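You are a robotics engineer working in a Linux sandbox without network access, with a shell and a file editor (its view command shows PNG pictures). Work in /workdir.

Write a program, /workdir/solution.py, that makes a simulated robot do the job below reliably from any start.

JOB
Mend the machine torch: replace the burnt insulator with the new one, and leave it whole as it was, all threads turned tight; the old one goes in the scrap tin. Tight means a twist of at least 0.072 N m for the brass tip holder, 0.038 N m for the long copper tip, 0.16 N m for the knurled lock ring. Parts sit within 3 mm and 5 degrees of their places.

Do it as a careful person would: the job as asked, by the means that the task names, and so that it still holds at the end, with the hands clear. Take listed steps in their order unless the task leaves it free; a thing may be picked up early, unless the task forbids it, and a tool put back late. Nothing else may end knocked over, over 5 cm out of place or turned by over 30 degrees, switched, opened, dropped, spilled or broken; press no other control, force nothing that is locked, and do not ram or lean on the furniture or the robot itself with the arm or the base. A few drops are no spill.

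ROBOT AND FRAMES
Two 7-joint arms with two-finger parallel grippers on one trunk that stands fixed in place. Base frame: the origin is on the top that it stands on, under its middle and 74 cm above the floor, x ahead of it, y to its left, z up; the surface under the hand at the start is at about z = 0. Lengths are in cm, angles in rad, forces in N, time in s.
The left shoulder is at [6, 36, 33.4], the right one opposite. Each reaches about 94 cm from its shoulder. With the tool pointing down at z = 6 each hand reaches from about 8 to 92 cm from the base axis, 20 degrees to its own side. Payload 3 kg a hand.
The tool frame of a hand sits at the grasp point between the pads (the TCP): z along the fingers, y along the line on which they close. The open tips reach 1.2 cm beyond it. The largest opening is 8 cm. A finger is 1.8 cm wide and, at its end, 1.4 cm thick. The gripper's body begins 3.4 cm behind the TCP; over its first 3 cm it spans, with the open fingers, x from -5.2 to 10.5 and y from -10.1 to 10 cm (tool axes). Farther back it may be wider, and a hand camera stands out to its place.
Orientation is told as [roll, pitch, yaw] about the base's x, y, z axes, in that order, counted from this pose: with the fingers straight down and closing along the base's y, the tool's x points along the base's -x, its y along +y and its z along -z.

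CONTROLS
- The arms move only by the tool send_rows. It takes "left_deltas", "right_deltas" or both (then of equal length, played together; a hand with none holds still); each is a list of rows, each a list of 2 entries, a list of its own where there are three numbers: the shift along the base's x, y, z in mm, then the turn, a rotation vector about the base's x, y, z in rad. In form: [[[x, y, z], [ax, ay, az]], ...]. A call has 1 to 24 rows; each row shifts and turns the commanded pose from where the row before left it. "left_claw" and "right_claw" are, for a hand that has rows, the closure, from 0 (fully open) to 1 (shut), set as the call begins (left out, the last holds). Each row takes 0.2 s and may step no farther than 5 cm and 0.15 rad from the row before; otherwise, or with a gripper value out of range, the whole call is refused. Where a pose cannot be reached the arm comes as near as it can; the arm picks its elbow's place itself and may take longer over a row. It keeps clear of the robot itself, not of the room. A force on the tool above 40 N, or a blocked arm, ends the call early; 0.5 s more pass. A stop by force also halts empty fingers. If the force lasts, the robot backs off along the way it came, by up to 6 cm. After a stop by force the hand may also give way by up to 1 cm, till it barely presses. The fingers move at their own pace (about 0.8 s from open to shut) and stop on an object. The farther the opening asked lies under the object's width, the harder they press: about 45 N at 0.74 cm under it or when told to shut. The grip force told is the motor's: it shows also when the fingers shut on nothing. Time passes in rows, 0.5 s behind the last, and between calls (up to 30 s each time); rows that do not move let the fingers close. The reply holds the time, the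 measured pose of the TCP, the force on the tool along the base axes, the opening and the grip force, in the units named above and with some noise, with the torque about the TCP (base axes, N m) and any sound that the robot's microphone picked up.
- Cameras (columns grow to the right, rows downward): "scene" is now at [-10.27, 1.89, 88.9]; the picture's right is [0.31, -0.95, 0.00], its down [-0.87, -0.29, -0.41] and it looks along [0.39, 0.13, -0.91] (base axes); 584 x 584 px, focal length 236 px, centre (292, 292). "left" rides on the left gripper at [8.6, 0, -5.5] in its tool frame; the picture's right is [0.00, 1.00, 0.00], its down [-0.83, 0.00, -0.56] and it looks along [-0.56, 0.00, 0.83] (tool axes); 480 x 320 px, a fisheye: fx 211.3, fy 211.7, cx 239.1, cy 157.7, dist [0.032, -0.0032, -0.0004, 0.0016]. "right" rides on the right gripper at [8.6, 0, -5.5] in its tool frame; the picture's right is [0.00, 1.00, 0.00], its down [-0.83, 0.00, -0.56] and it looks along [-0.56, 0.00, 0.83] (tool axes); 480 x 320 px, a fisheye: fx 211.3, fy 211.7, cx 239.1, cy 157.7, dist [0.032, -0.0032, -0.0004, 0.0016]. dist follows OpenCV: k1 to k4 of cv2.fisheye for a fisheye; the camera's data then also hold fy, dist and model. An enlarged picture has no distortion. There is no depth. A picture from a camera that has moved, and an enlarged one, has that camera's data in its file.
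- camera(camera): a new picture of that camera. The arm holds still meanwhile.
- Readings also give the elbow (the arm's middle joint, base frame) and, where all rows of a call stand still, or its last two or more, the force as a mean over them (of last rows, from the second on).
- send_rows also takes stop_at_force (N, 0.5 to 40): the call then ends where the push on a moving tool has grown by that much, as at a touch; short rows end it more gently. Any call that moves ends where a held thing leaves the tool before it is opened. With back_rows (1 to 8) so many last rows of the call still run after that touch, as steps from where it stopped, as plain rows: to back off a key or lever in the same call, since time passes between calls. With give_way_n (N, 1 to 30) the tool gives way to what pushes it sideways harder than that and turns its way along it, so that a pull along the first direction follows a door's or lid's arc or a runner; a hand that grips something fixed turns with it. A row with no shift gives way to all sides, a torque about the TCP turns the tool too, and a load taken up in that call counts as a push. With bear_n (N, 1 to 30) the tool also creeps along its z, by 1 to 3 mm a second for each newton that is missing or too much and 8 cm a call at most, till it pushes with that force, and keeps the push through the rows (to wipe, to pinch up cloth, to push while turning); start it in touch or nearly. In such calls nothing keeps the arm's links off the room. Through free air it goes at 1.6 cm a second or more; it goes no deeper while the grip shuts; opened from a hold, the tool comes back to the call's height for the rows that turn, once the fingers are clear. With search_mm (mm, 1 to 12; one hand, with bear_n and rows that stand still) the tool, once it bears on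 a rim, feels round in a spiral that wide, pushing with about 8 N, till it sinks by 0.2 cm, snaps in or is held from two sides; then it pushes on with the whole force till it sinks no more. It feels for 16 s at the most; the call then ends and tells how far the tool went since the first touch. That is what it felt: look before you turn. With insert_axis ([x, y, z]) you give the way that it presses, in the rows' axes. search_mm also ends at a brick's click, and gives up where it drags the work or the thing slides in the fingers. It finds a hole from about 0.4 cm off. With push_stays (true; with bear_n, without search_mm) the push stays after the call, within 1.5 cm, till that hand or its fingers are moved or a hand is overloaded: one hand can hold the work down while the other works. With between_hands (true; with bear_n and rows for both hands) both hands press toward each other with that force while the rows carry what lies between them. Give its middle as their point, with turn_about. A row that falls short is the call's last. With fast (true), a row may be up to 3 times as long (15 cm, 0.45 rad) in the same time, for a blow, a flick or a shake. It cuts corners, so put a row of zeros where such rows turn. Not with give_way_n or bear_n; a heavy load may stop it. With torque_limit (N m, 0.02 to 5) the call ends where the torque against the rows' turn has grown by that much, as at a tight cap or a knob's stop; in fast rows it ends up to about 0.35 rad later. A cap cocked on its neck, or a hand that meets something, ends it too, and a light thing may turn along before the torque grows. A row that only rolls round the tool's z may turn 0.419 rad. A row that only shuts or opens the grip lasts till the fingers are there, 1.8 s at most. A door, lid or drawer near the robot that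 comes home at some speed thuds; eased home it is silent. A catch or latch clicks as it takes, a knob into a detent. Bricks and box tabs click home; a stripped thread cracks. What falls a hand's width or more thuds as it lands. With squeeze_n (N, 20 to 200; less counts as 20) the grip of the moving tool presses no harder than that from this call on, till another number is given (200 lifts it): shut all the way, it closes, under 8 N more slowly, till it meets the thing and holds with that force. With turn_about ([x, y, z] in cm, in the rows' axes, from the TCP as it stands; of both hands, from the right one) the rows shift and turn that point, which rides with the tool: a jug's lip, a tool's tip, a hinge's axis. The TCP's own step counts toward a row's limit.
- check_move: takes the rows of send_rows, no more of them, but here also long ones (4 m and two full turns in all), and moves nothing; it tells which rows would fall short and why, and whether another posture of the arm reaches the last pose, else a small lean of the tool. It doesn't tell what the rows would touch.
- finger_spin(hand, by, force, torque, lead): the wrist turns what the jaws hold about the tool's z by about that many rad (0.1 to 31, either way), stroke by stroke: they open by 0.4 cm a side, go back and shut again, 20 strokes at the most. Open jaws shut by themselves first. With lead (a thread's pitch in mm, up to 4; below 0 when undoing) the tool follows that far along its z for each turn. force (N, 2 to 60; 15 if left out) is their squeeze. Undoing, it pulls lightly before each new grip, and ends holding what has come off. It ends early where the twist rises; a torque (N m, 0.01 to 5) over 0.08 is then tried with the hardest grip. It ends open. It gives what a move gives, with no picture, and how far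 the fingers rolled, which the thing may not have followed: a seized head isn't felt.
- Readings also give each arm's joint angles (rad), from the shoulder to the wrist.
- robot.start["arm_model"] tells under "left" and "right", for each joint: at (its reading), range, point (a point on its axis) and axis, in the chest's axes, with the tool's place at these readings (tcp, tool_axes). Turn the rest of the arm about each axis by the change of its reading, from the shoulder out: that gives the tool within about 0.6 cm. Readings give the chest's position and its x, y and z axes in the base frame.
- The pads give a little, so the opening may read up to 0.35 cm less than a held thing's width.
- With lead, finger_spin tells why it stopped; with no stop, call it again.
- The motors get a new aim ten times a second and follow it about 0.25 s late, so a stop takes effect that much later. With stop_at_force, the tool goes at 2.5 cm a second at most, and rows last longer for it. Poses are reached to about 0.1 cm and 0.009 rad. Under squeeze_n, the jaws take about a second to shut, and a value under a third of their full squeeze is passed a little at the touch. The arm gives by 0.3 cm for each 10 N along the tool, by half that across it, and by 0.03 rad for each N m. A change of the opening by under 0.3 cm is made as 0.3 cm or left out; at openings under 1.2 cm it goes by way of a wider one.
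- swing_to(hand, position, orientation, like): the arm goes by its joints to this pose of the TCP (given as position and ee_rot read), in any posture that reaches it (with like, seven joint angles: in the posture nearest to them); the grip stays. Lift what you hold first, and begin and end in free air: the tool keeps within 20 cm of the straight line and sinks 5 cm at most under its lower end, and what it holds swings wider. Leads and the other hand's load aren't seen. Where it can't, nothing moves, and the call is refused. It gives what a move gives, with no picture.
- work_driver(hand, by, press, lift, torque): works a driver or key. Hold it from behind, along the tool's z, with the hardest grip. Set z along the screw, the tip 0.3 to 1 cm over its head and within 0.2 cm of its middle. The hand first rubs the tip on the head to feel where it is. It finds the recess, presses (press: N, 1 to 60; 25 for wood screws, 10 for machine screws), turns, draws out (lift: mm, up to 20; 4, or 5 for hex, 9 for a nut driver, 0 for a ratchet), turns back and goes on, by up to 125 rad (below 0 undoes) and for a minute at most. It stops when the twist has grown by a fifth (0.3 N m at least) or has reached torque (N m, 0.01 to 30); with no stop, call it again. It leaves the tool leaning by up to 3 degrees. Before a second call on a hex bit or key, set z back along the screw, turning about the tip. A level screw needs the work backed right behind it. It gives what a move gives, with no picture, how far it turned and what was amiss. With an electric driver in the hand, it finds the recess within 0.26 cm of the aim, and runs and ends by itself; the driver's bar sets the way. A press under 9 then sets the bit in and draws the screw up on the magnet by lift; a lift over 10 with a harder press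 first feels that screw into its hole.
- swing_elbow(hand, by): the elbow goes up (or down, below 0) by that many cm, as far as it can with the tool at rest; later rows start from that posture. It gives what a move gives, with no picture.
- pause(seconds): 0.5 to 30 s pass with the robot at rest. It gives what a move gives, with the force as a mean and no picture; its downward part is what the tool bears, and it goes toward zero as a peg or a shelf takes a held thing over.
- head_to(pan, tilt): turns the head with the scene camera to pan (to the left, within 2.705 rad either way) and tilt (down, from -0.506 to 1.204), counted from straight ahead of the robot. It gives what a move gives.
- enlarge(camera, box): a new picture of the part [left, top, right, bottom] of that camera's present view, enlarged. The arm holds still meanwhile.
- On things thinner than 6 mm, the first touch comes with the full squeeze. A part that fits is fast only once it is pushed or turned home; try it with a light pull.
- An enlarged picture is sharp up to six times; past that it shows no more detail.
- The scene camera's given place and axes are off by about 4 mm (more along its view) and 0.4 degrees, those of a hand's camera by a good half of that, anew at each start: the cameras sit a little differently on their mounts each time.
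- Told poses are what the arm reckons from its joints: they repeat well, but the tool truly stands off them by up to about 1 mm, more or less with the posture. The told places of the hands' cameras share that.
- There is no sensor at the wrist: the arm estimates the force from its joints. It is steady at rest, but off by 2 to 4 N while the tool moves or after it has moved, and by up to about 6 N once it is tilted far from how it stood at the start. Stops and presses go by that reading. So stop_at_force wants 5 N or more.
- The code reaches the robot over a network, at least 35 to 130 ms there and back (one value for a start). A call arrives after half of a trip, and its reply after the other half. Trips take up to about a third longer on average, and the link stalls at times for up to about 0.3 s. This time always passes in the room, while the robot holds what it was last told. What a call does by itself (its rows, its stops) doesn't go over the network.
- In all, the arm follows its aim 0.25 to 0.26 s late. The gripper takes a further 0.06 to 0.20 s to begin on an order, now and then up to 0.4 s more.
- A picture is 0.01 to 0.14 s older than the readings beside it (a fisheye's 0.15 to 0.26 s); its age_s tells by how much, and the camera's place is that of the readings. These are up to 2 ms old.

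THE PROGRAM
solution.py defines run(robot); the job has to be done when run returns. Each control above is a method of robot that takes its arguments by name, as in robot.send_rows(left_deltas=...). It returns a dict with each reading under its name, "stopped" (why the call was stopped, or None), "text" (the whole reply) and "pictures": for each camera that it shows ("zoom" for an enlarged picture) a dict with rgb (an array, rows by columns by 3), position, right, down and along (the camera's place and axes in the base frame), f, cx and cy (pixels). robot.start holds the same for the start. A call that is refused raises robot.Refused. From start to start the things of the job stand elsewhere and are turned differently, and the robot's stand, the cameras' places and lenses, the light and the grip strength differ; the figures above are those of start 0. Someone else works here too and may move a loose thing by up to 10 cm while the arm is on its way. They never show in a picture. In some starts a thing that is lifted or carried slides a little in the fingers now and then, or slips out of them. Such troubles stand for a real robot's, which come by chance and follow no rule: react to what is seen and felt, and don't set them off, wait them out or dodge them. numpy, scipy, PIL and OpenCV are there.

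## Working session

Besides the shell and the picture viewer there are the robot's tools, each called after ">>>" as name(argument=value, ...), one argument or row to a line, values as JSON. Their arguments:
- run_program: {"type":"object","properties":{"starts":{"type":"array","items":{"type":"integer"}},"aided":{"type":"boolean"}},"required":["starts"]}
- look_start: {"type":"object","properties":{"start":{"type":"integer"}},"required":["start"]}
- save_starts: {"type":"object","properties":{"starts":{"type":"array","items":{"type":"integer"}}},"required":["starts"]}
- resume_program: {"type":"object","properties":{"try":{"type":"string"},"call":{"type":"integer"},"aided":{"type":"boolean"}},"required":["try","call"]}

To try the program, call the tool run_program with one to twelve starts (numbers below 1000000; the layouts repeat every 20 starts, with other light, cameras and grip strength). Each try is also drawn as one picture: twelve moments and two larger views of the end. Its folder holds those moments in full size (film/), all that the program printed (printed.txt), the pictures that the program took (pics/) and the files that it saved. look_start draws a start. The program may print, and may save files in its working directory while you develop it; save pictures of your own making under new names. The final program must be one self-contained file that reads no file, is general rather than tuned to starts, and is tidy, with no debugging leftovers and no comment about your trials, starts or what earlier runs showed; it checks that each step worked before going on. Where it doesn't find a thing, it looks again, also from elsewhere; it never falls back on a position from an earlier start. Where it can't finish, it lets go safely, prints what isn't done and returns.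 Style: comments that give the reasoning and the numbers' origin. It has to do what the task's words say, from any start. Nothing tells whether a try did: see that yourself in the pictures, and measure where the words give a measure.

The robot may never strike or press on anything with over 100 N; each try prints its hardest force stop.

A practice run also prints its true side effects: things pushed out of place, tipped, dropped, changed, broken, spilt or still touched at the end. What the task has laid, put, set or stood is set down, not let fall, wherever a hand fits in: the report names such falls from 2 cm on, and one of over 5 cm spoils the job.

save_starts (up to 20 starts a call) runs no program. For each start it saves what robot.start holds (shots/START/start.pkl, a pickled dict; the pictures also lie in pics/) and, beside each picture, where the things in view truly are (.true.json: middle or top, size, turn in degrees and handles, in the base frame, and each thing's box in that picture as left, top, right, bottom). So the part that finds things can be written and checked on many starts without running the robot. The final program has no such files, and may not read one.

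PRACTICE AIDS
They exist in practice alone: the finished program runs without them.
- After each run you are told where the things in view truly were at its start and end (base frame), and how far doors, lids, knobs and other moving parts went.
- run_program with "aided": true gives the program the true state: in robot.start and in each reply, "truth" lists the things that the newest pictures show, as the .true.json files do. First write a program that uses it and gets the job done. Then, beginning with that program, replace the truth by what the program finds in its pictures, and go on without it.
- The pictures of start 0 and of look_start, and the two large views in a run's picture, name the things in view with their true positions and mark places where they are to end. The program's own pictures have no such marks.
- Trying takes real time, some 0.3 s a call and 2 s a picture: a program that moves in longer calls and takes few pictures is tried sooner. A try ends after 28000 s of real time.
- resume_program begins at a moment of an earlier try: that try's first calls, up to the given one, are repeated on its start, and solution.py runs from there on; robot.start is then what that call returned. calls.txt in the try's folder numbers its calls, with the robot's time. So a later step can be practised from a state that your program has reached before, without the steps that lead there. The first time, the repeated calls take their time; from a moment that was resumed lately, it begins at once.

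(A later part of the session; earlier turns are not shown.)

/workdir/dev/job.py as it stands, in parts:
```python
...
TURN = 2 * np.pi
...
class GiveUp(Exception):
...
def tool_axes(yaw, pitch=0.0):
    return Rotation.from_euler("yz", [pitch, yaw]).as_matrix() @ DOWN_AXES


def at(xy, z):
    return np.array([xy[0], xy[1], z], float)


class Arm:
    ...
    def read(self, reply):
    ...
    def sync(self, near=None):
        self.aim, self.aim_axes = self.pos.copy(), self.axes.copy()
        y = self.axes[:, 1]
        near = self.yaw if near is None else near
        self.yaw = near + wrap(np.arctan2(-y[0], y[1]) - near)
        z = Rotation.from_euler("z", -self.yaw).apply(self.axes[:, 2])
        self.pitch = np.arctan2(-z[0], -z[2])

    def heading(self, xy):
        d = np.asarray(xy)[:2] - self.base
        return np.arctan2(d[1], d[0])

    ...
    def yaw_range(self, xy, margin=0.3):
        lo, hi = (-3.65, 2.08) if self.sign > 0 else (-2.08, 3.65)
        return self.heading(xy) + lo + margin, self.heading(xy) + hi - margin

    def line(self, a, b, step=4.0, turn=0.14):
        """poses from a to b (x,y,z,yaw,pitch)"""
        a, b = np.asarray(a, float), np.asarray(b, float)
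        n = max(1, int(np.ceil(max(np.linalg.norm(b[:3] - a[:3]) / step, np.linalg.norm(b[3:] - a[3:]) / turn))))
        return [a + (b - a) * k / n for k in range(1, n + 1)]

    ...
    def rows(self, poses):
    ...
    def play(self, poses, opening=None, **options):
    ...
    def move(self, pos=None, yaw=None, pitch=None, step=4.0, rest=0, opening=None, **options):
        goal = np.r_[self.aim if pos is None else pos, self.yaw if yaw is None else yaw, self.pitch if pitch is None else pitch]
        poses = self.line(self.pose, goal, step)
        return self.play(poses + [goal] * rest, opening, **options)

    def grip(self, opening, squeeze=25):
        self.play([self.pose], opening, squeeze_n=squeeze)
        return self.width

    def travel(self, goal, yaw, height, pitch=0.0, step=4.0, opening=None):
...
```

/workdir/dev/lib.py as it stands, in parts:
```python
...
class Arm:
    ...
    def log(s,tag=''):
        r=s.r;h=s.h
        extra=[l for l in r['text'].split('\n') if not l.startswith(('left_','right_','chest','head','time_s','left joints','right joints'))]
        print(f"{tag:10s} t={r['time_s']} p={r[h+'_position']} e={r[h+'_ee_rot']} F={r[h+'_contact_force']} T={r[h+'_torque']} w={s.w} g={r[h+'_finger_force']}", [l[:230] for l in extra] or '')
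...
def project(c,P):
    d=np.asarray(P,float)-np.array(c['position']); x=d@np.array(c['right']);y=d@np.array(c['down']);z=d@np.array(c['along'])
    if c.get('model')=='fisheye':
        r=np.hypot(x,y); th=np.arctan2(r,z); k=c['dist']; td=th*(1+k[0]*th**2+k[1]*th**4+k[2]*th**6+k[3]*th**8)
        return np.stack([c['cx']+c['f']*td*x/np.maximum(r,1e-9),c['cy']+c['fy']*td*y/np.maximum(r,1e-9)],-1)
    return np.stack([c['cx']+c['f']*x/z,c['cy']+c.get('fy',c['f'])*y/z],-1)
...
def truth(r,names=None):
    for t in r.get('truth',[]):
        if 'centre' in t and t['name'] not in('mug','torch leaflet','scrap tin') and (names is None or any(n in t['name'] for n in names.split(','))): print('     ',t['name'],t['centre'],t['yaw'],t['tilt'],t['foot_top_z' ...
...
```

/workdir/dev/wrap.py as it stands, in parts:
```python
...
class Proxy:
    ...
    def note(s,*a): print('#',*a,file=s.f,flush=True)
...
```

View /tmp/m.png

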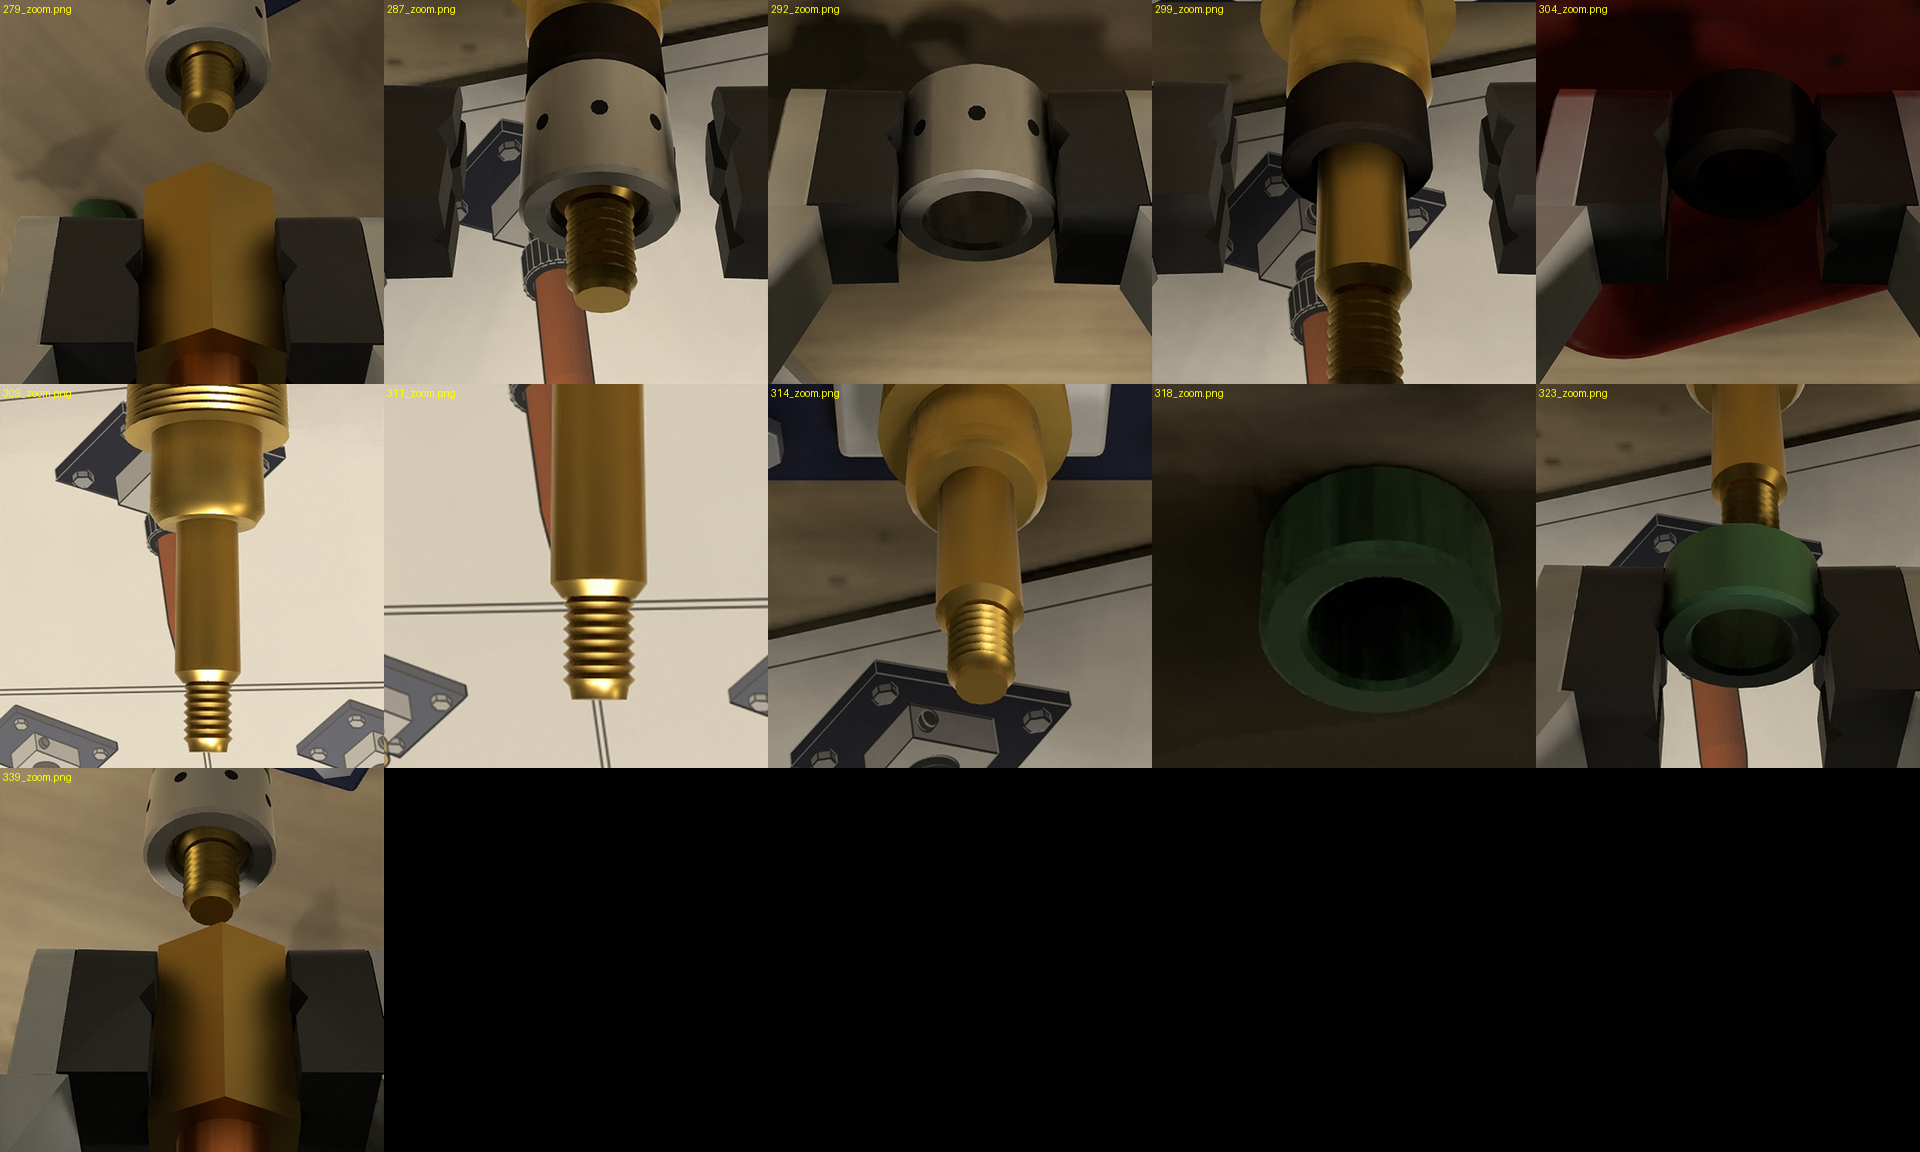

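```bash
cd /workdir
cat > dev/lg.sh <<'EOF'
#!/bin/bash
# compact log view: lg.sh RUNPREFIX [keepT]
cd /workdir/runs/$1*/
if [ -z "$2" ]; then X='s/ T\[[^]]*\]//'; else X='s/zzzz//'; fi
grep -vE '^[0-9]+ (camera|enlarg|check_) [lr] +(camera|box|$)' log.txt | sed -E "s/ e\[[^,]*,[^,]*,([^]]*)\]/ y\1/; $X; s/send_r //; s/stopped in row ([0-9]+) \([a-z]* hand\): (.{0,42}).{0,88}/STOP\1:\2/; s/squeeze_n=[0-9]*//; s/ tip\[[^]]*\] y[-0-9]* t[0-9]*//; s/  +/ /g" | cut -c1-230
EOF
chmod +x dev/lg.sh
cat > /tmp/g.py <<'EOF'
import sys; sys.path.insert(0,'/workdir/dev')
from lib import *
for run,n in(('012_start0','d'),):
    c=pickle.load(open(f'/workdir/runs/{run}/{n}.pkl','rb'))[0]; im=c['rgb'].astype(float)
    m=(im[...,0]-im[...,2])/(im[...,0]+1)>.4
    last=None
    for v in range(0,480,3):
        us=np.nonzero(m[v,235:])[0]
        if len(us)<5: continue
        u=235+us.max()
        d=np.array(c['along'])+(u-c['cx'])/c['f']*np.array(c['right'])+(v-c['cy'])/c['f']*np.array(c['down']); P=c['position']+d*(32-c['position'][0])/d[0]
        if last is None or abs(P[1]-last)>.035: print(f"z{P[2]:.2f}:{P[1]+2:.2f}",end=' '); last=P[1]
    print('end',P[2].round(2))
EOF
python3 /tmp/g.py
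cat > solution.py <<'EOF'
import sys; sys.path.insert(0,'/workdir/dev')
from job import *
from wrap import Proxy
import lib
def run(robot):
    robot=Proxy(robot,288)
    robot.start['arm_model']=lib.pickle.load(open('/workdir/shots/0/start.pkl','rb'))['arm_model']
    A=Arm(robot,'right'); A.sync(3.5); A.opening=0
    T=np.array([32,-2.])
    A.move([32.12,-1.95,12.4],rest=1)
    A.move([32.12,-1.95,11.2],step=.1,stop_at_force=6)
    def roll(by,**kw):
        n=int(np.ceil(abs(by)/.4)); a=A.pose
        return A.play([a+[0,0,0,by*k/n,0] for k in range(1,n+1)],**kw)
    A.move(A.aim-[0,0,.1]); roll(-4.19)
    A.move(A.aim+[0,0,.3],rest=2); A.move(A.aim-[0,0,.3])
    z=A.pos[2]
    for k in range(10):
        A.grip(2.8); A.move([*T,z]); roll(4.19); A.grip(0,20); z-=.083; A.move([*T,z])
        ok=roll(-4.19,torque_limit=.1)
        if not ok: break
    A.play([A.pose]*3); A.grip(2.8); A.play([A.pose]*3)
    for k in range(2):
        A.read(robot.finger_spin(hand='right',by=2,force=20,torque=.1))
EOF
```

```text
z4.69:1.75 z5.81:1.69 z5.86:1.63 z5.90:1.57 z5.95:1.51 z5.99:1.42 z6.04:1.25 z7.17:1.20 z7.25:1.14 z7.33:1.08 z7.37:1.02 z7.42:0.89 z7.46:0.76 z9.77:0.70 z9.84:0.65 z9.88:0.58 z10.47:0.54 z10.54:0.60 z10.61:0.54 z10.64:0.58 z10.75:0.54 end 10.85
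```

>>> resume_program(
  try="012_start0",
  call=288,
  aided=true,
)

```text
start 0: the program ran to its end; ended at 621 s after 23 calls; force stops 0; side effects: none; picture: runs/013_start0/film.png
truly, at the start (base frame, cm): long copper nozzle middle [32.0, -2.0, 9.8], turned -90.0 degrees; knurled lock ring middle [32.0, -2.0, 5.4], turned -90.0 degrees; scrap tin top [37.6, 26.0, 0.4], turned -59.0 degrees; torch leaflet middle [52.7, -10.3, 13.3], turned -73.0 degrees; mug middle [66.0, 46.0, 4.8], turned 50.0 degrees; scrap tin middle [37.6, 26.0, 1.5], turned -59.0 degrees
truly, at the end (base frame, cm): new insulator middle [32.0, -2.0, 7.5], turned 103.0 degrees; gas diffuser middle [32.0, -2.0, 8.8], turned -87.0 degrees; long copper nozzle middle [29.9, -22.2, 4.4], turned -90.0 degrees; brass tip holder middle [32.0, -2.0, 10.9], turned -96.0 degrees; long copper tip middle [32.0, -2.0, 12.8], turned -96.0 degrees; knurled lock ring middle [29.9, -22.3, 0.9], turned -19.0 degrees; burnt insulator middle [37.6, 26.1, 0.9], turned -72.0 degrees; scrap tin top [37.6, 26.0, 0.4], turned -59.0 degrees; torch leaflet middle [52.7, -10.3, 13.3], turned -73.0 degrees; scrap tin middle [37.6, 26.0, 1.5], turned -59.0 degrees; mug middle [66.0, 46.0, 4.8], turned 50.0 degrees
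```

```bash
cd /workdir; dev/lg.sh 013 T
```

```text
289 r t570.5 p[32.12,-1.92,12.6] y-2.782 F[-1.2,0.0,7.0] T[-0.28,0.29,0.2] w1.56 g18.1 hol[32.0,-2.0,11.2] y-70 t0
290 r t571.4 p[32.12,-1.92,12.6] y-2.78 F[1.2,1.4,1.7] T[-0.26,0.27,0.2] w1.56 g17.4 stop_at_force=6 STOP2:the force on the tool changed by as much a
291 r t572.1 p[32.12,-1.92,12.6] y-2.78 F[-0.2,-0.3,6.0] T[-0.26,0.33,0.21] w1.56 g18.4 
292 r t574.9 p[31.91,-1.89,12.54] y-0.686 F[-4.9,-0.2,0.6] T[0.09,0.22,0.01] w1.56 g17.3 hol[32.0,-2.0,11.1] y51 t0
293 r t576.1 p[31.91,-1.89,12.54] y-0.684 F[-2.9,1.6,-7.7] T[0.13,0.2,0.04] w1.56 g17.7 
294 r t576.8 p[31.91,-1.89,12.54] y-0.684 F[-5.1,-1.0,0.8] T[0.1,0.26,0.05] w1.56 g18.1 
295 r t578.2 p[31.91,-1.88,12.54] y-0.684 F[1.0,-0.9,-0.3] T[0.14,0.2,0.04] w2.78 g0.1 
296 r t578.9 p[32.06,-2.01,12.49] y-0.684 F[0.1,-0.3,0.2] T[0.05,0.17,0.06] w2.78 g0.1 
297 r t581.7 p[32.04,-2.03,12.48] y-2.775 F[-0.2,0.0,-1.1] T[0.04,0.16,0.14] w2.78 g0.1 
298 r t583.2 p[32.0,-1.96,12.58] y-2.779 F[-0.4,4.5,0.7] T[0.02,0.2,0.21] w1.56 g17.5 
299 r t584.0 p[32.0,-1.96,12.58] y-2.779 F[-1.6,2.7,3.9] T[-0.04,0.21,0.2] w1.56 g18.3 
300 r t586.8 p[32.01,-1.98,12.48] y-0.686 F[-0.9,2.4,0.3] T[0.0,0.1,0.12] w1.56 g18.1 torque_limit=0.1 hol[32.0,-2.0,11.0] y171 t0
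301 r t587.9 p[32.02,-2.06,12.48] y-0.686 F[0.0,-0.1,0.8] T[-0.01,0.09,0.1] w2.78 g0.0 
302 r t588.7 p[32.02,-2.05,12.47] y-0.686 F[0.0,-0.2,0.9] T[0.01,0.1,0.09] w2.78 g0.1 
303 r t591.4 p[32.02,-2.0,12.47] y-2.777 F[-0.9,1.1,0.4] T[-0.18,0.12,0.0] w2.78 g0.0 
304 r t593.0 p[32.01,-1.96,12.47] y-2.786 F[-1.7,4.5,0.4] T[-0.25,0.12,0.01] w1.56 g16.5 hol[32.0,-2.0,11.0] y170 t0
305 r t593.7 p[32.01,-1.96,12.47] y-2.786 F[-2.1,4.0,3.0] T[-0.26,0.12,0.02] w1.56 g16.5 
306 r t594.9 p[32.01,-1.96,12.46] y2.838 F[-0.4,1.5,1.1] T[-0.21,0.05,0.03] w1.56 g16.9 torque_limit=0.1 STOP3:the torque grew by the amount asked; the c32 t0
307 r t596.1 p[32.01,-1.96,12.46] y2.836 F[-0.1,0.9,0.6] T[-0.17,0.06,0.05] w1.56 g17.4 
308 r t597.0 p[32.0,-1.96,12.45] y2.836 F[-0.2,0.7,0.4] T[-0.14,0.07,0.04] w2.78 g0.1 
309 r t598.2 p[32.01,-1.96,12.46] y2.836 F[-0.2,0.7,0.4] T[-0.17,0.07,0.03] w2.78 g0.1 
310 finger r t606.5 p[32.0,-1.96,12.5] y0.84 F[-1.0,0.8,1.2] T[-0.17,0.01,-0.01] w2.57 g0.1 by=2 force=20 torque=0.1 fingers rolled: 2.007|strokes: 2 hol[32.0,-2.0,11.0] y18 t0
311 finger r t621.1 p[31.93,-1.95,12.44] y-0.101 F[-0.4,0.1,1.9] T[-0.12,0.13,0.02] w2.57 g0.2 by=2 force=20 torque=0.1 fingers rolled: 2.007|strokes: 3 hol[32.0,-2.0,10.9] y-96 t0
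```

```bash
cd /workdir; cat > solution.py <<'EOF'
import sys; sys.path.insert(0,'/workdir/dev')
from job import *
from wrap import Proxy
import lib
def run(robot):
    robot=Proxy(robot,288)
    print(robot.start['right_position'],robot.truth.get('hol'))
    robot.start['arm_model']=lib.pickle.load(open('/workdir/shots/0/start.pkl','rb'))['arm_model']
    A=Arm(robot,'right'); A.sync(3.5); A.opening=0
    A.play([A.pose])
    A.move([32.12,-1.95,12.8],rest=1)
    for k in range(12): A.move(A.aim-[0,0,.1])
EOF
```

```text
(no output)
```

>>> resume_program(
  try="012_start0",
  call=288,
  aided=true,
)

```text
start 0: the program ran to its end; ended at 580 s after 14 calls; force stops 0; side effects: tr holder is still touched; picture: runs/014_start0/film.png
truly, at the start (base frame, cm): long copper nozzle middle [32.0, -2.0, 9.8], turned -90.0 degrees; knurled lock ring middle [32.0, -2.0, 5.4], turned -90.0 degrees; scrap tin top [37.6, 26.0, 0.4], turned -59.0 degrees; torch leaflet middle [52.7, -10.3, 13.3], turned -73.0 degrees; mug middle [66.0, 46.0, 4.8], turned 50.0 degrees; scrap tin middle [37.6, 26.0, 1.5], turned -59.0 degrees
truly, at the end (base frame, cm): new insulator middle [32.0, -2.0, 7.5], turned 103.0 degrees; gas diffuser middle [32.0, -2.0, 8.8], turned -87.0 degrees; long copper nozzle middle [29.9, -22.2, 4.4], turned -90.0 degrees; brass tip holder middle [32.0, -2.0, 11.2], turned -69.0 degrees; long copper tip middle [32.0, -2.0, 13.0], turned -69.0 degrees; knurled lock ring middle [29.9, -22.3, 0.9], turned -19.0 degrees; burnt insulator middle [37.6, 26.1, 0.9], turned -72.0 degrees; scrap tin top [37.6, 26.0, 0.4], turned -59.0 degrees; torch leaflet middle [52.7, -10.3, 13.3], turned -73.0 degrees; scrap tin middle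 [37.6, 26.0, 1.5], turned -59.0 degrees; mug middle [66.0, 46.0, 4.8], turned 50.0 degrees
[31.94, -2.11, 13.55] {'name': 'brass tip holder', 'centre': [31.8, -2.2, 12.1], 'size': [1.6, 1.8, 2.2], 'yaw': -70.0, 'tilt': 0, 'foot_top_z': [11.0, 13.2]}
```

```bash
cd /workdir; dev/lg.sh 014
```

```text
289 r t570.3 p[31.94,-2.1,13.6] y-2.78 F[1.3,0.7,-0.3] w1.56 g18.0 hol[31.8,-2.2,12.1] y-69 t0
290 r t571.2 p[32.18,-1.94,12.88] y-2.78 F[-0.4,-0.4,1.2] w1.56 g17.9 hol[32.0,-2.0,11.4] y-69 t0
291 r t572.0 p[32.15,-1.94,12.74] y-2.78 F[-1.3,-0.6,1.2] w1.56 g18.4 hol[32.0,-2.0,11.3] y-69 t0
292 r t572.7 p[32.15,-1.92,12.69] y-2.78 F[-1.6,0.7,3.4] w1.56 g17.5 hol[32.0,-2.0,11.2] y-69 t0
293 r t573.5 p[32.15,-1.92,12.69] y-2.78 F[-2.1,-0.5,6.4] w1.56 g18.3 
294 r t574.2 p[32.15,-1.92,12.69] y-2.78 F[-2.9,-2.1,10.3] w1.56 g18.0 
295 r t575.0 p[32.15,-1.91,12.68] y-2.78 F[-4.6,-4.1,15.7] w1.56 g17.8 
296 r t575.8 p[32.15,-1.91,12.66] y-2.78 F[-4.5,-5.2,18.4] w1.56 g17.9 
297 r t576.5 p[32.17,-1.89,12.5] y-2.78 F[-2.1,-4.0,14.3] w1.59 g18.5 
298 r t577.3 p[32.17,-1.89,12.5] y-2.78 F[-1.2,-4.2,16.0] w1.56 g18.1 
299 r t578.0 p[32.18,-1.89,12.46] y-2.78 F[-1.8,-4.9,18.3] w1.56 g18.1 
300 r t578.8 p[32.18,-1.88,12.45] y-2.78 F[-3.5,-6.5,23.8] w1.56 g18.2 
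301 r t579.5 p[32.22,-1.9,12.37] y-2.782 F[-2.3,-6.6,24.7] w1.59 g18.5 
302 r t580.3 p[32.19,-1.89,12.29] y-2.78 F[-3.5,-7.8,30.0] w1.59 g17.3 
```

```bash
cd /workdir
cat > solution.py <<'EOF'
import sys; sys.path.insert(0,'/workdir/dev')
from job import *
from wrap import Proxy
import lib
def run(robot):
    robot=Proxy(robot,288)
    robot.start['arm_model']=lib.pickle.load(open('/workdir/shots/0/start.pkl','rb'))['arm_model']
    A=Arm(robot,'right'); A.sync(3.5); A.opening=0
    T=np.array([32,-2.])
    A.move([32.12,-1.95,12.8],rest=1); A.move([32.12,-1.95,12.6])
    def roll(by,**kw):
        n=int(np.ceil(abs(by)/.4)); a=A.pose
        return A.play([a+[0,0,0,by*k/n,0] for k in range(1,n+1)],**kw)
    roll(-4.19); z=11.55
    for k in range(5):
        A.grip(2.8); A.move([*T,z]); roll(4.19); A.grip(0,20); z-=.083; A.move([*T,z]); roll(-4.19)
    A.grip(2.8); roll(4.19)
    for k in range(4):
        r=A.read(robot.finger_spin(hand='right',by=3,force=20,torque=.1,lead=1.25))
        if 'stopped' in r['text']: break
    A.sync(1.5); A.play([A.pose]*3)
    r=A.read(robot.finger_spin(hand='right',by=1,force=20,torque=.14,lead=1.25))
    A.sync(1.5); A.grip(0,20);  A.play([A.pose]*3)
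    for k in range(12):
        a=A.pose-[0,0,0,.05,0]; A.play([a]*4)
    A.grip(2.8); A.play([A.pose]*3)
EOF
```

```text
(no output)
```

>>> resume_program(
  try="012_start0",
  call=288,
  aided=true,
)

```text
start 0: the program ran to its end; ended at 673 s after 54 calls; force stops 0; side effects: none; picture: runs/015_start0/film.png
truly, at the start (base frame, cm): long copper nozzle middle [32.0, -2.0, 9.8], turned -90.0 degrees; knurled lock ring middle [32.0, -2.0, 5.4], turned -90.0 degrees; scrap tin top [37.6, 26.0, 0.4], turned -59.0 degrees; torch leaflet middle [52.7, -10.3, 13.3], turned -73.0 degrees; mug middle [66.0, 46.0, 4.8], turned 50.0 degrees; scrap tin middle [37.6, 26.0, 1.5], turned -59.0 degrees
truly, at the end (base frame, cm): new insulator middle [32.0, -2.0, 7.5], turned 101.0 degrees; gas diffuser middle [32.0, -2.0, 8.8], turned -90.0 degrees; long copper nozzle middle [29.9, -22.2, 4.4], turned -90.0 degrees; brass tip holder middle [32.0, -2.0, 10.7], turned -95.0 degrees; long copper tip middle [32.0, -2.0, 12.5], turned -95.0 degrees; knurled lock ring middle [29.9, -22.3, 0.9], turned -19.0 degrees; burnt insulator middle [37.6, 26.1, 0.9], turned -72.0 degrees; scrap tin top [37.6, 26.0, 0.4], turned -59.0 degrees; torch leaflet middle [52.7, -10.3, 13.3], turned -73.0 degrees; scrap tin middle [37.6, 26.0, 1.5], turned -59.0 degrees; mug middle [66.0, 46.0, 4.8], turned 50.0 degrees
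```

```bash
cd /workdir; dev/lg.sh 015 T | tail -26
```

```text
317 r t614.4 p[32.04,-2.01,11.24] y-0.692 F[-0.6,0.9,0.6] T[-0.24,0.12,0.17] w2.78 g0.0 
318 r t617.1 p[31.97,-1.98,11.27] y-2.778 F[0.3,1.1,0.6] T[-0.17,0.14,0.03] w2.78 g0.1 
319 r t618.7 p[31.97,-1.99,11.27] y-2.784 F[-0.2,0.9,0.8] T[-0.19,0.13,0.07] w1.59 g17.3 
320 r t619.5 p[31.97,-1.99,11.27] y-2.784 F[-0.1,1.1,0.8] T[-0.2,0.1,0.08] w1.59 g17.4 
321 r t623.0 p[32.06,-2.0,11.14] y-0.687 F[1.8,0.7,1.5] T[-0.15,0.13,0.1] w1.59 g17.8 hol[32.0,-2.0,10.7] y-70 t0
322 r t624.7 p[32.04,-1.96,11.24] y-0.687 F[0.9,-0.5,-0.1] T[-0.12,0.09,0.09] w2.78 g0.0 hol[32.0,-2.0,10.7] y-69 t0
323 r t627.5 p[32.04,-2.06,11.14] y-2.778 F[-0.6,1.1,-0.4] T[-0.24,-0.03,0.13] w2.78 g0.1 
324 finger r t638.9 p[32.04,-1.95,11.14] y-2.979 F[-1.2,0.8,0.9] T[-0.22,-0.08,0.15] w2.6 g0.0 by=3 force=20 torque=0.1 lead=1.25 fingers rolled: 0.035|strokes: 2|stopped: the twist at the wrist rose to the torque asked for hol[32
325 r t640.0 p[32.04,-1.95,11.14] y-2.979 F[-1.2,0.7,0.9] T[-0.2,-0.08,0.15] w2.89 g0.1 
326 finger r t651.8 p[32.06,-1.95,11.12] y-3.065 F[-0.4,0.3,0.7] T[-0.21,-0.04,0.12] w2.6 g0.0 by=1 force=20 torque=0.14 lead=1.25 fingers rolled: 0.035|strokes: 2|stopped: the twist at the wrist rose to the torque asked for hol[3
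327 r t653.1 p[32.06,-1.95,11.12] y-3.065 F[-0.6,0.1,1.4] T[-0.25,-0.09,0.13] w1.59 g17.4 
328 r t654.2 p[32.06,-1.95,11.12] y-3.065 F[0.7,1.7,0.8] T[-0.29,0.04,0.17] w1.59 g17.4 
329 r t655.6 p[32.06,-1.95,11.11] y-3.108 F[-0.9,-0.3,3.3] T[-0.23,-0.05,0.06] w1.59 g17.5 hol[32.0,-2.0,10.7] y-88 t0
330 r t657.0 p[32.06,-1.95,11.11] y3.122 F[0.8,1.4,-0.3] T[-0.17,0.08,0.11] w1.59 g17.9 dif[32.0,-2.0,8.8] y-88 t0 hol[32.0,-2.0,10.7] y-90 t0
331 r t658.3 p[32.07,-1.95,11.11] y3.077 F[2.0,1.0,1.5] T[-0.31,0.15,0.2] w1.61 g19.1 new[32.0,-2.0,7.5] y102 t0 hol[32.0,-2.0,10.7] y-91 t0
332 r t659.7 p[32.07,-1.96,11.11] y3.027 F[-0.2,0.7,1.7] T[-0.39,-0.11,0.23] w1.64 g20.3 
333 r t661.0 p[32.04,-1.96,11.11] y2.978 F[-0.9,-0.4,1.5] T[-0.26,-0.05,0.28] w1.69 g21.6 hol[32.0,-2.0,10.7] y-92 t0
334 r t662.4 p[32.07,-1.96,11.11] y2.927 F[2.6,1.4,-0.3] T[-0.3,0.17,0.32] w1.69 g22.8 dif[32.0,-2.0,8.8] y-89 t0 hol[32.0,-2.0,10.7] y-93 t0
335 r t663.7 p[32.04,-1.96,11.11] y2.878 F[-0.7,1.9,0.5] T[-0.24,0.09,0.25] w1.74 g18.2 
336 r t665.1 p[32.08,-1.97,11.11] y2.823 F[1.1,-0.8,1.8] T[-0.19,0.08,0.18] w1.77 g19.9 
337 r t666.5 p[32.05,-1.96,11.11] y2.775 F[-0.4,-1.3,1.3] T[-0.04,0.03,0.14] w1.77 g20.6 hol[32.0,-2.0,10.7] y-94 t0
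338 r t667.8 p[32.02,-1.95,11.11] y2.728 F[-1.1,0.2,3.2] T[-0.06,0.2,0.08] w1.79 g20.8 
339 r t669.2 p[32.06,-1.97,11.11] y2.672 F[0.4,-1.7,0.2] T[0.12,-0.04,0.03] w1.79 g22.2 new[32.0,-2.0,7.5] y101 t0 dif[32.0,-2.0,8.8] y-90 t0
340 r t670.5 p[32.03,-1.96,11.11] y2.629 F[-0.5,-1.1,0.6] T[0.07,-0.01,0.2] w1.82 g21.8 hol[32.0,-2.0,10.7] y-95 t0
341 r t671.5 p[32.02,-1.96,11.1] y2.62 F[-0.6,-1.4,0.4] T[0.05,-0.04,0.07] w2.81 g0.0 
342 r t672.6 p[32.03,-1.96,11.1] y2.62 F[-0.6,-1.4,0.4] T[0.05,-0.02,0.07] w2.81 g0.0 
```

```bash
cd /workdir
cat >> dev/job.py <<'EOF'

    def roll(self, by):
        n = int(np.ceil(abs(by) / 0.4))
        return [self.pose + [0, 0, 0, by * k / n, 0] for k in range(1, n + 1)]

    def can(self, poses):
        reply = self.robot.check_move(**{self.side + "_deltas": self.rows(poses)[0]})
        return "fall short" not in reply["text"]


def box_points(lo, hi, gap=1.0):
    axes = [np.linspace(a, b, int(np.ceil((b - a) / gap)) + 1) for a, b in zip(lo, hi)]
    grid = np.stack(np.meshgrid(*axes), -1).reshape(-1, 3)
    return grid[(np.isclose(grid, lo) | np.isclose(grid, hi)).any(1)]


BODY = np.vstack([box_points([-1.9, -10.3, -6], [1.9, 10.3, -3.6]), box_points([-2.8, -10.5, -11], [2.8, 10.5, -6], 2),
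                  box_points([-5.3, -2, -8.6], [-3, 2, -4.8]), box_points([7.5, -1.3, -8.6], [11, 1.3, -5.3]),
                  box_points([-4.5, -4.5, -27], [4.5, 4.5, -11], 2.5)])


def hand_points(opening):
    w = opening / 2
    finger = np.vstack([box_points([-0.9, w, -0.8], [0.9, w + 1.4, 1.2], 0.7), box_points([-1.1, w + 0.8, -3.6], [1.1, w + 2.6, -1.6])])
    return np.vstack([BODY, finger, finger * [1, -1, 1]])


def post(xy, radius, top):
    xy = np.array(xy[:2], float)
    return lambda p: np.maximum(np.linalg.norm(p[..., :2] - xy, axis=-1) - radius, p[..., 2] - top)


def local(p, xy, yaw):
    d = p[..., :2] - np.asarray(xy)[:2]
    return d @ [np.cos(yaw), np.sin(yaw)], d @ [-np.sin(yaw), np.cos(yaw)]


def block(xy, yaw, half, top):
    def distance(p):
        a, b = local(p, xy, yaw)
        return np.maximum(np.maximum(np.abs(a) - half[0], np.abs(b) - half[1]), p[..., 2] - top)
    return distance


def tray(xy, yaw):
    def distance(p):
        a, b = local(p, xy, yaw)
        return np.maximum(np.abs(np.maximum(np.abs(a) - 5.7, np.abs(b) - 4.7)) - 0.3, p[..., 2] - 3.0)
    return distance


def easel(foot, yaw):
    def distance(p):
        a, b = local(p, foot, yaw)
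        return np.max([np.abs(a) - 21, 0.467 * p[..., 2] - 0.884 * b, p[..., 2] - 26.5, b - 19.3], 0)
    return distance


class Part:
    def __init__(self, name, key, radius, height, hold, width, seat):
        self.name, self.key, self.radius, self.height, self.hold, self.width, self.seat = name, key, radius, height, hold, width, seat


NOZZLE = Part("nozzle", "noz", 1.95, 8.8, 5.9, 2.65, 5.4)
HOLDER = Part("tip holder", "hol", 0.92, 4.4, 1.5, 1.58, 9.6)
DIFFUSER = Part("gas diffuser", "dif", 1.0, 1.6, 1.45, 1.92, 8.0)
OLD = Part("burnt insulator", "old", 1.0, 1.0, 1.4, 1.9, 7.0)
NEW = Part("new insulator", "new", 1.0, 1.0, 1.4, 1.9, 7.0)
SLANT = np.radians(50)


class Job:
    def __init__(self, robot):
        self.robot = robot
        self.left, self.right = Arm(robot, "left"), Arm(robot, "right")
        self.places = {}
        self.stack = 14.2
        self.active = None

    def snap(self, arm, P, half, tag):
        import pickle, lib
        c0 = self.robot.start["pictures"][arm.side]
        c = dict(c0)
        c["position"] = arm.pos + arm.axes @ [8.6, 0, -5.5]
        for k, v in (("right", [0, 1, 0]), ("down", [-0.828, 0, -0.561]), ("along", [-0.561, 0, 0.828])):
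            c[k] = arm.axes @ v
        u, v = lib.project(c, P)
        u, v = np.clip(u, half, 480 - half), np.clip(v, half, 320 - half)
        r = self.robot.enlarge(camera=arm.side, box=[int(u - half), int(v - half), int(u + half), int(v + half)])
        pickle.dump((r["pictures"]["zoom"], arm.pos, arm.axes, arm.width, dict(self.robot.truth)), open(f"v{self.robot.n:03d}_{tag}.pkl", "wb"))

    def true(self, key):
        return np.array(self.robot.truth[key]["centre"])

    def obstacles(self, skip=()):
        things = {"mast": post([0, 0], 5, 9), "bracket": block([0, 0], 0, [7.5, 3], 12), "pole": post([-1, 0], 3, 90),
                  "left base": post(self.left.base - [3, 0], 11, 40), "right base": post(self.right.base - [3, 0], 11, 40),
                  "plate": block(self.torch, 0, [4.5, 6], 1.2), "block": block(self.torch, 0, [3.0, 2.6], 2.7),
                  "torch": post(self.torch, 1.9, self.stack), "leaflet": easel(*self.leaflet), "tin": tray(*self.tin)}
        for part, xy in self.places.items():
            things[part.name] = post(xy, part.radius, part.height)
        return [f for name, f in things.items() if name not in skip]

    def clearance(self, pose, opening, skip=()):
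        points = pose[:3] + hand_points(opening) @ tool_axes(*pose[3:]).T
        return min(f(points).min() for f in self.obstacles(skip))

    def best_yaw(self, arm, pos, opening, skip=(), prefer=None):
        lo, hi = arm.yaw_range(pos)
        prefer = arm.yaw if prefer is None else prefer
        yaws = np.r_[np.clip(prefer, lo, hi), np.arange(lo, hi, 0.13)]
        room = np.array([self.clearance(np.r_[pos, y, 0], opening, skip) for y in yaws])
        k = np.argmax(np.minimum(room, 2.5) - 0.25 * np.abs(yaws - prefer))
        self.robot.note("yaw", round(yaws[k], 2), "room", round(room[k], 1))
        return yaws[k]

    def rest(self, arm):
        arm.travel([44, 43 * arm.sign, 38], 0.0, 38)

    def use(self, arm):
        if self.active is not arm:
            if self.active is not None:
                self.active.move(at(self.active.aim, max(self.active.aim[2], 24)))
                self.rest(self.active)
            self.active = arm
        return arm

    def arm_for(self, *spots):
        fit = lambda arm: min(min(arm.reach(s), 108 - arm.reach(s)) for s in spots)
        return self.main if fit(self.main) > 33 else max((self.left, self.right), key=fit)

    def survey(self):
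        import pickle
        self.rest(self.right)
        arm = self.use(self.left)
        for k, y in enumerate((2, -14)):
            arm.travel([24, y, 36], 0.0, 36)
            r = self.robot.camera(camera="left")
            pickle.dump((r["pictures"]["left"], arm.pos, arm.axes, arm.width, dict(self.robot.truth)), open(f"v{self.robot.n:03d}_survey{k}.pkl", "wb"))
        t = self.robot.truth
        self.torch = self.true("noz")[:2]
        yaw = np.radians(t["leaf"]["yaw"])
        self.leaflet = self.true("leaf")[:2] - 9.65 * np.array([-np.sin(yaw), np.cos(yaw)]), yaw
        self.tin = self.true("tin")[:2], np.radians(t["tin"]["yaw"])
        self.places[NEW] = self.true("new")[:2]
        self.main = max((self.left, self.right), key=lambda a: a.reach(self.torch) + 6 * (a is self.left))
        arm = self.use(self.main)
        az = arm.heading(self.torch)
        arm.travel(at(self.torch, 26), az, 26, opening=8)
        self.snap(arm, at(self.torch, 8), 60, "cal")
        for k in (1.5, -0.3, -2.0):
            arm.travel(at(self.torch, 17), az + arm.sign * k, 17)
            self.snap(arm, at(self.torch, 14), 40, "cal")

    def ring_pose(self, psi, z):
        yaw = psi - self.main.sign * np.pi
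        return np.r_[at(self.torch, z) - 0.3 * tool_axes(yaw, SLANT)[:, 2], yaw, SLANT]

    def sweep(self, a, b, z0, z1):
        n = int(np.ceil(abs(b - a) / 0.145))
        return [self.ring_pose(a + (b - a) * k / n, z0 + (z1 - z0) * k / n) for k in range(1, n + 1)]

    def reach_ring(self, z, undo):
        arm = self.use(self.main)
        az = arm.heading(self.torch)
        psis = az + arm.sign * np.radians(np.arange(165, 34, -5))
        free = [p for p in psis if self.clearance(self.ring_pose(p, 5.4), 5.0, ("torch", "plate", "block")) > 2.0]
        free = free[-25:]
        arm.travel(at(self.torch, 18), az, 18, opening=5.0)
        over = self.ring_pose(free[0], 18)
        if not arm.play(arm.line(arm.pose, over)):
            raise GiveUp("slant")
        while len(free) > 6 and not arm.can([self.ring_pose(free[0], 5.4)] + [self.ring_pose(p, 5.4) for p in free[2::2] + free[-1:]]):
            free = free[:-2]
        a, b = sorted((free[0], free[-1]))
        self.robot.note("psi", np.degrees([a, b]).round())
        self.psi = free[0]
        if not arm.play(arm.line(arm.pose, self.ring_pose(free[0], z), 1.5), stop_at_force=15):
            raise GiveUp("ring approach")
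        a, b = (a, b) if undo else (b, a)
        if a != self.psi:
            arm.play(self.sweep(self.psi, a, z, z))
        return arm, a, b

    def leave_ring(self, arm):
        arm.grip(5.0)
        psi = arm.yaw + arm.sign * np.pi
        z = arm.aim[2] - 0.19
        poses = self.sweep(psi, self.psi, z, z) if abs(psi - self.psi) > 0.01 else []
        arm.play(poses + arm.line(self.ring_pose(self.psi, z), self.ring_pose(self.psi, 18), 2.5))
        arm.move(at(self.torch, 18), arm.heading(self.torch), 0.0)

    def undo_ring(self):
        z = 5.4
        arm, a, b = self.reach_ring(z, True)
        turned = 0
        while True:
            rise = 0.15 * (b - a) / TURN
            arm.play([arm.pose] + self.sweep(a, b, z, z + rise), 0, squeeze_n=22)
            z, turned = min(z + rise, 6.35), turned + b - a
            if turned > 5.7 * TURN:
                before, pose = arm.pos[2], arm.pose
                arm.play([pose + [0, 0, 0.3, 0, 0]] * 2)
                free = arm.pos[2] - before > 0.17
                arm.play([pose])
                if free:
                    break
            if turned > 9 * TURN:
                raise GiveUp("ring")
            arm.play([arm.pose] + self.sweep(b, a, z, z), 4.8)
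        self.leave_ring(arm)

    def do_ring(self):
        z = 6.3
        arm, a, b = self.reach_ring(z, False)
        turned = 0
        while turned < 7.2 * TURN:
            sink = 0.15 * (a - b) / TURN
            arm.play([arm.pose] + self.sweep(a, b, z - 0.1, z - 0.1 - sink), 0, squeeze_n=20, **({"torque_limit": 0.4} if turned > 5 * TURN else {}))
            if arm.reply["stopped"]:
                arm.play([arm.pose] * 3)
                arm.grip(4.8)
                arm.play([arm.pose] * 3)
                break
            z, turned = max(z - sink, 5.45), turned + a - b
            arm.play([arm.pose] + self.sweep(b, a, z, z), 4.8)
        self.leave_ring(arm)

    def parking(self, arm, part):
        grid = np.stack(np.meshgrid(np.arange(12, 48.0), np.arange(-32, 32.0), [0.0]), -1).reshape(-1, 3)
        room = np.min([f(grid) for f in self.obstacles()] + [block(*self.tin, [6, 5], 3)(grid)], 0)
        tall = [post(self.torch, 0, 99)] + [post(xy, 0, 99) for p, xy in self.places.items() if p is NOZZLE or part is NOZZLE]
        apart = np.min([f(grid) for f in tall], 0)
        reach = np.linalg.norm(grid[:, :2] - arm.base, axis=1)
        score = np.minimum(room, 8) + np.minimum(apart, 15) + np.minimum(reach - 36, 0) + np.minimum(66 - reach, 0) - 0.1 * post(self.torch, 0, 99)(grid)
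        return grid[np.argmax(score), :2]

    def height(self, part):
        return self.stack + 1.2 + part.hold + (1.0 if part is NOZZLE else 0)

    def set_down(self, arm, part, xy, floor=0.0):
        goal = at(xy, floor + part.hold)
        yaw = self.best_yaw(arm, goal, part.width + 1.4)
        arm.travel(goal + [0, 0, 2.0 + 0.9 * (part is NOZZLE)], yaw, self.height(part), step=3)
        self.snap(arm, arm.pos, 50, "held_" + part.key)
        arm.move(goal - [0, 0, 0.5], step=0.3, stop_at_force=6)
        arm.grip(part.width + 1.4)
        self.places[part] = np.array(xy)
        arm.move(at(xy, part.height + 4))

    def lift_off(self, arm, part, top):
        goal = at(self.torch, part.seat + part.hold)
        arm.travel(at(self.torch, self.stack + 2), arm.yaw, self.stack + 2.5, opening=part.width + 1.4)
        arm.move(goal, step=1.5, rest=1)
        arm.grip(0, 22)
        self.stack = top
        arm.move(at(self.torch, self.height(part)), step=1.5)
        self.snap(arm, arm.pos, 50, "off_" + part.key)

    def undo_holder(self):
        arm = self.use(self.main)
        lo, hi = arm.yaw_range(self.torch, 0.5)
        start = np.ceil(lo / (np.pi / 3)) * np.pi / 3
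        start = start if start + 4.19 < hi + 0.3 else lo
        z = HOLDER.seat + HOLDER.hold
        arm.travel(at(self.torch, 16), start, 16, opening=2.9)
        self.snap(arm, at(self.torch, 11), 50, "stack")
        arm.move(at(self.torch, z), step=1.5, rest=1)
        for k in range(12):
            arm.grip(0, 22)
            z += 0.083
            arm.aim_pose = None
            up = np.r_[at(self.torch, z), arm.yaw, 0]
            arm.play([up] + [p + np.r_[up[:3] - p[:3], 0, 0] for p in arm.roll(4.19)])
            if k >= 6:
                before, pose = arm.pos[2], arm.pose
                arm.play([pose + [0, 0, 0.3, 0, 0]] * 2)
                if arm.pos[2] - before > 0.17:
                    break
                arm.play([pose])
            arm.play([arm.pose] + arm.roll(-4.19), 2.9)
        self.stack = 10.5
        arm.move(at(self.torch, self.height(HOLDER)), step=1)
        self.snap(arm, arm.pos, 50, "off_hol")
        self.set_down(arm, HOLDER, self.parking(arm, HOLDER))

    def pick(self, arm, part):
        for k in range(3):
            xy = self.places[part]
            yaw = self.best_yaw(arm, at(xy, part.hold), part.width + 1.6, (part.name,))
            arm.travel(at(xy, part.height + 8), yaw, self.stack + 3, opening=part.width + 1.6)
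            self.snap(arm, at(xy, part.height / 2), 50, "see_" + part.key)
            self.robot.camera(camera=arm.side)
            self.places[part] = self.true(part.key)[:2]
            if np.linalg.norm(self.places[part] - xy) < 1:
                break
            self.robot.note("MOVED", part.key)
        xy = self.places.pop(part)
        arm.move(at(xy, part.height + 2.5), rest=1)
        self.snap(arm, at(xy, part.height / 2), 50, "near_" + part.key)
        arm.move(at(xy, part.hold), step=1.5, rest=1)
        arm.grip(0, 22)

    def put_on(self, arm, part, yaw=None, seat=None):
        over = self.stack + 0.8 + part.hold + 0.9 * (part is NOZZLE)
        arm.travel(at(self.torch, over), arm.heading(self.torch) if yaw is None else yaw, self.height(part), step=3)
        self.snap(arm, arm.pos + [0, 0, -part.hold / 2], 55, "on_" + part.key)
        t = self.robot.truth[part.key]
        if abs(arm.width - part.width) > 0.3:
            raise GiveUp("dropped " + part.name)
        off = np.array(t["centre"][:2]) - arm.pos[:2]
        hold = arm.pos[2] - t["foot_top_z"][0]
        self.robot.note("offset", off.round(2), "hold", round(hold, 2))
        xy = self.torch - off
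        arm.move(at(xy, arm.aim[2]), rest=1)
        arm.move(at(xy, (seat or part.seat) + hold - 0.1), step=0.5, stop_at_force=14)
        return xy

    def do_holder(self):
        arm = self.use(self.main)
        self.pick(arm, HOLDER)
        lo, hi = arm.yaw_range(self.torch, 0.5)
        self.put_on(arm, HOLDER, hi, 10.15)
        self.stack = 14.0
        z = 10.15 + HOLDER.hold
        arm.play(arm.roll(-4.19))
        for k in range(6):
            z -= 0.083
            arm.grip(2.9)
            arm.move(at(self.torch, z))
            arm.play(arm.roll(4.19))
            arm.grip(0, 20)
            arm.play(arm.roll(-4.19))
        arm.grip(2.9)
        arm.move(at(self.torch, HOLDER.seat + HOLDER.hold))
        arm.play(arm.roll(4.19))
        for k in range(3):
            r = arm.read(self.robot.finger_spin(hand=arm.side, by=4, force=20, torque=0.13))
            if "stopped" in r["text"]:
                break
        self.resync(arm)
        arm.move(at(self.torch, 13.25), rest=1, opening=2.6)
        r = arm.read(self.robot.finger_spin(hand=arm.side, by=2, force=20, torque=0.065))
        self.resync(arm)
        arm.move(at(self.torch, 17), opening=3)

    def resync(self, arm):
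        arm.sync(arm.heading(arm.pos) + arm.sign * arm.joints[6])

    def s_nozzle_off(self):
        arm = self.use(self.main)
        self.lift_off(arm, NOZZLE, 14.0)
        self.set_down(arm, NOZZLE, self.parking(arm, NOZZLE))

    def s_rings_off(self):
        arm = self.use(self.main)
        self.lift_off(arm, DIFFUSER, 10.5)
        self.set_down(arm, DIFFUSER, self.parking(arm, DIFFUSER))
        arm = self.use(self.arm_for(self.torch, self.tin[0]))
        arm.travel(at(self.torch, 16), arm.heading(self.torch), 16)
        self.lift_off(arm, OLD, 10.5)
        arm.travel(at(self.tin[0], 14), arm.heading(self.tin[0]), 14, step=3)
        self.snap(arm, at(self.tin[0], 1), 90, "tin")
        if np.linalg.norm(self.true("tin")[:2] - self.tin[0]) > 1:
            self.robot.note("MOVED tin")
        self.tin = self.true("tin")[:2], np.radians(self.robot.truth["tin"]["yaw"])
        self.set_down(arm, OLD, self.tin[0], 0.4)

    def s_rings_on(self):
        for part in (NEW, DIFFUSER):
            arm = self.use(self.arm_for(self.torch, self.places[part]))
            self.pick(arm, part)
            self.put_on(arm, part)
            arm.grip(3.2)
            arm.move(at(arm.aim, 14))
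            self.snap(arm, at(self.torch, 8), 45, "check_" + part.key)

    def s_nozzle_on(self):
        arm = self.use(self.main)
        self.pick(arm, NOZZLE)
        self.put_on(arm, NOZZLE)
        arm.grip(4.2)
        self.stack = 14.2
        arm.move(at(arm.aim, 18))
        self.snap(arm, at(self.torch, 9), 55, "check_noz")

    def finish(self):
        self.snap(self.main, at(self.torch, 9), 55, "check_end")
        self.rest(self.main)

    STEPS = ["survey", "undo_ring", "s_nozzle_off", "undo_holder", "s_rings_off", "s_rings_on", "do_holder", "s_nozzle_on", "do_ring", "finish"]
EOF
cat > solution.py <<'EOF'
import sys; sys.path.insert(0,'/workdir/dev')
from job import *
from wrap import Proxy
def run(robot):
    robot=Proxy(robot)
    job=Job(robot)
    try:
        for s in job.STEPS:
            robot.note('STEP',s); getattr(job,s)()
    except GiveUp as e: print('GiveUp',e)
EOF
```

```text
(no output)
```

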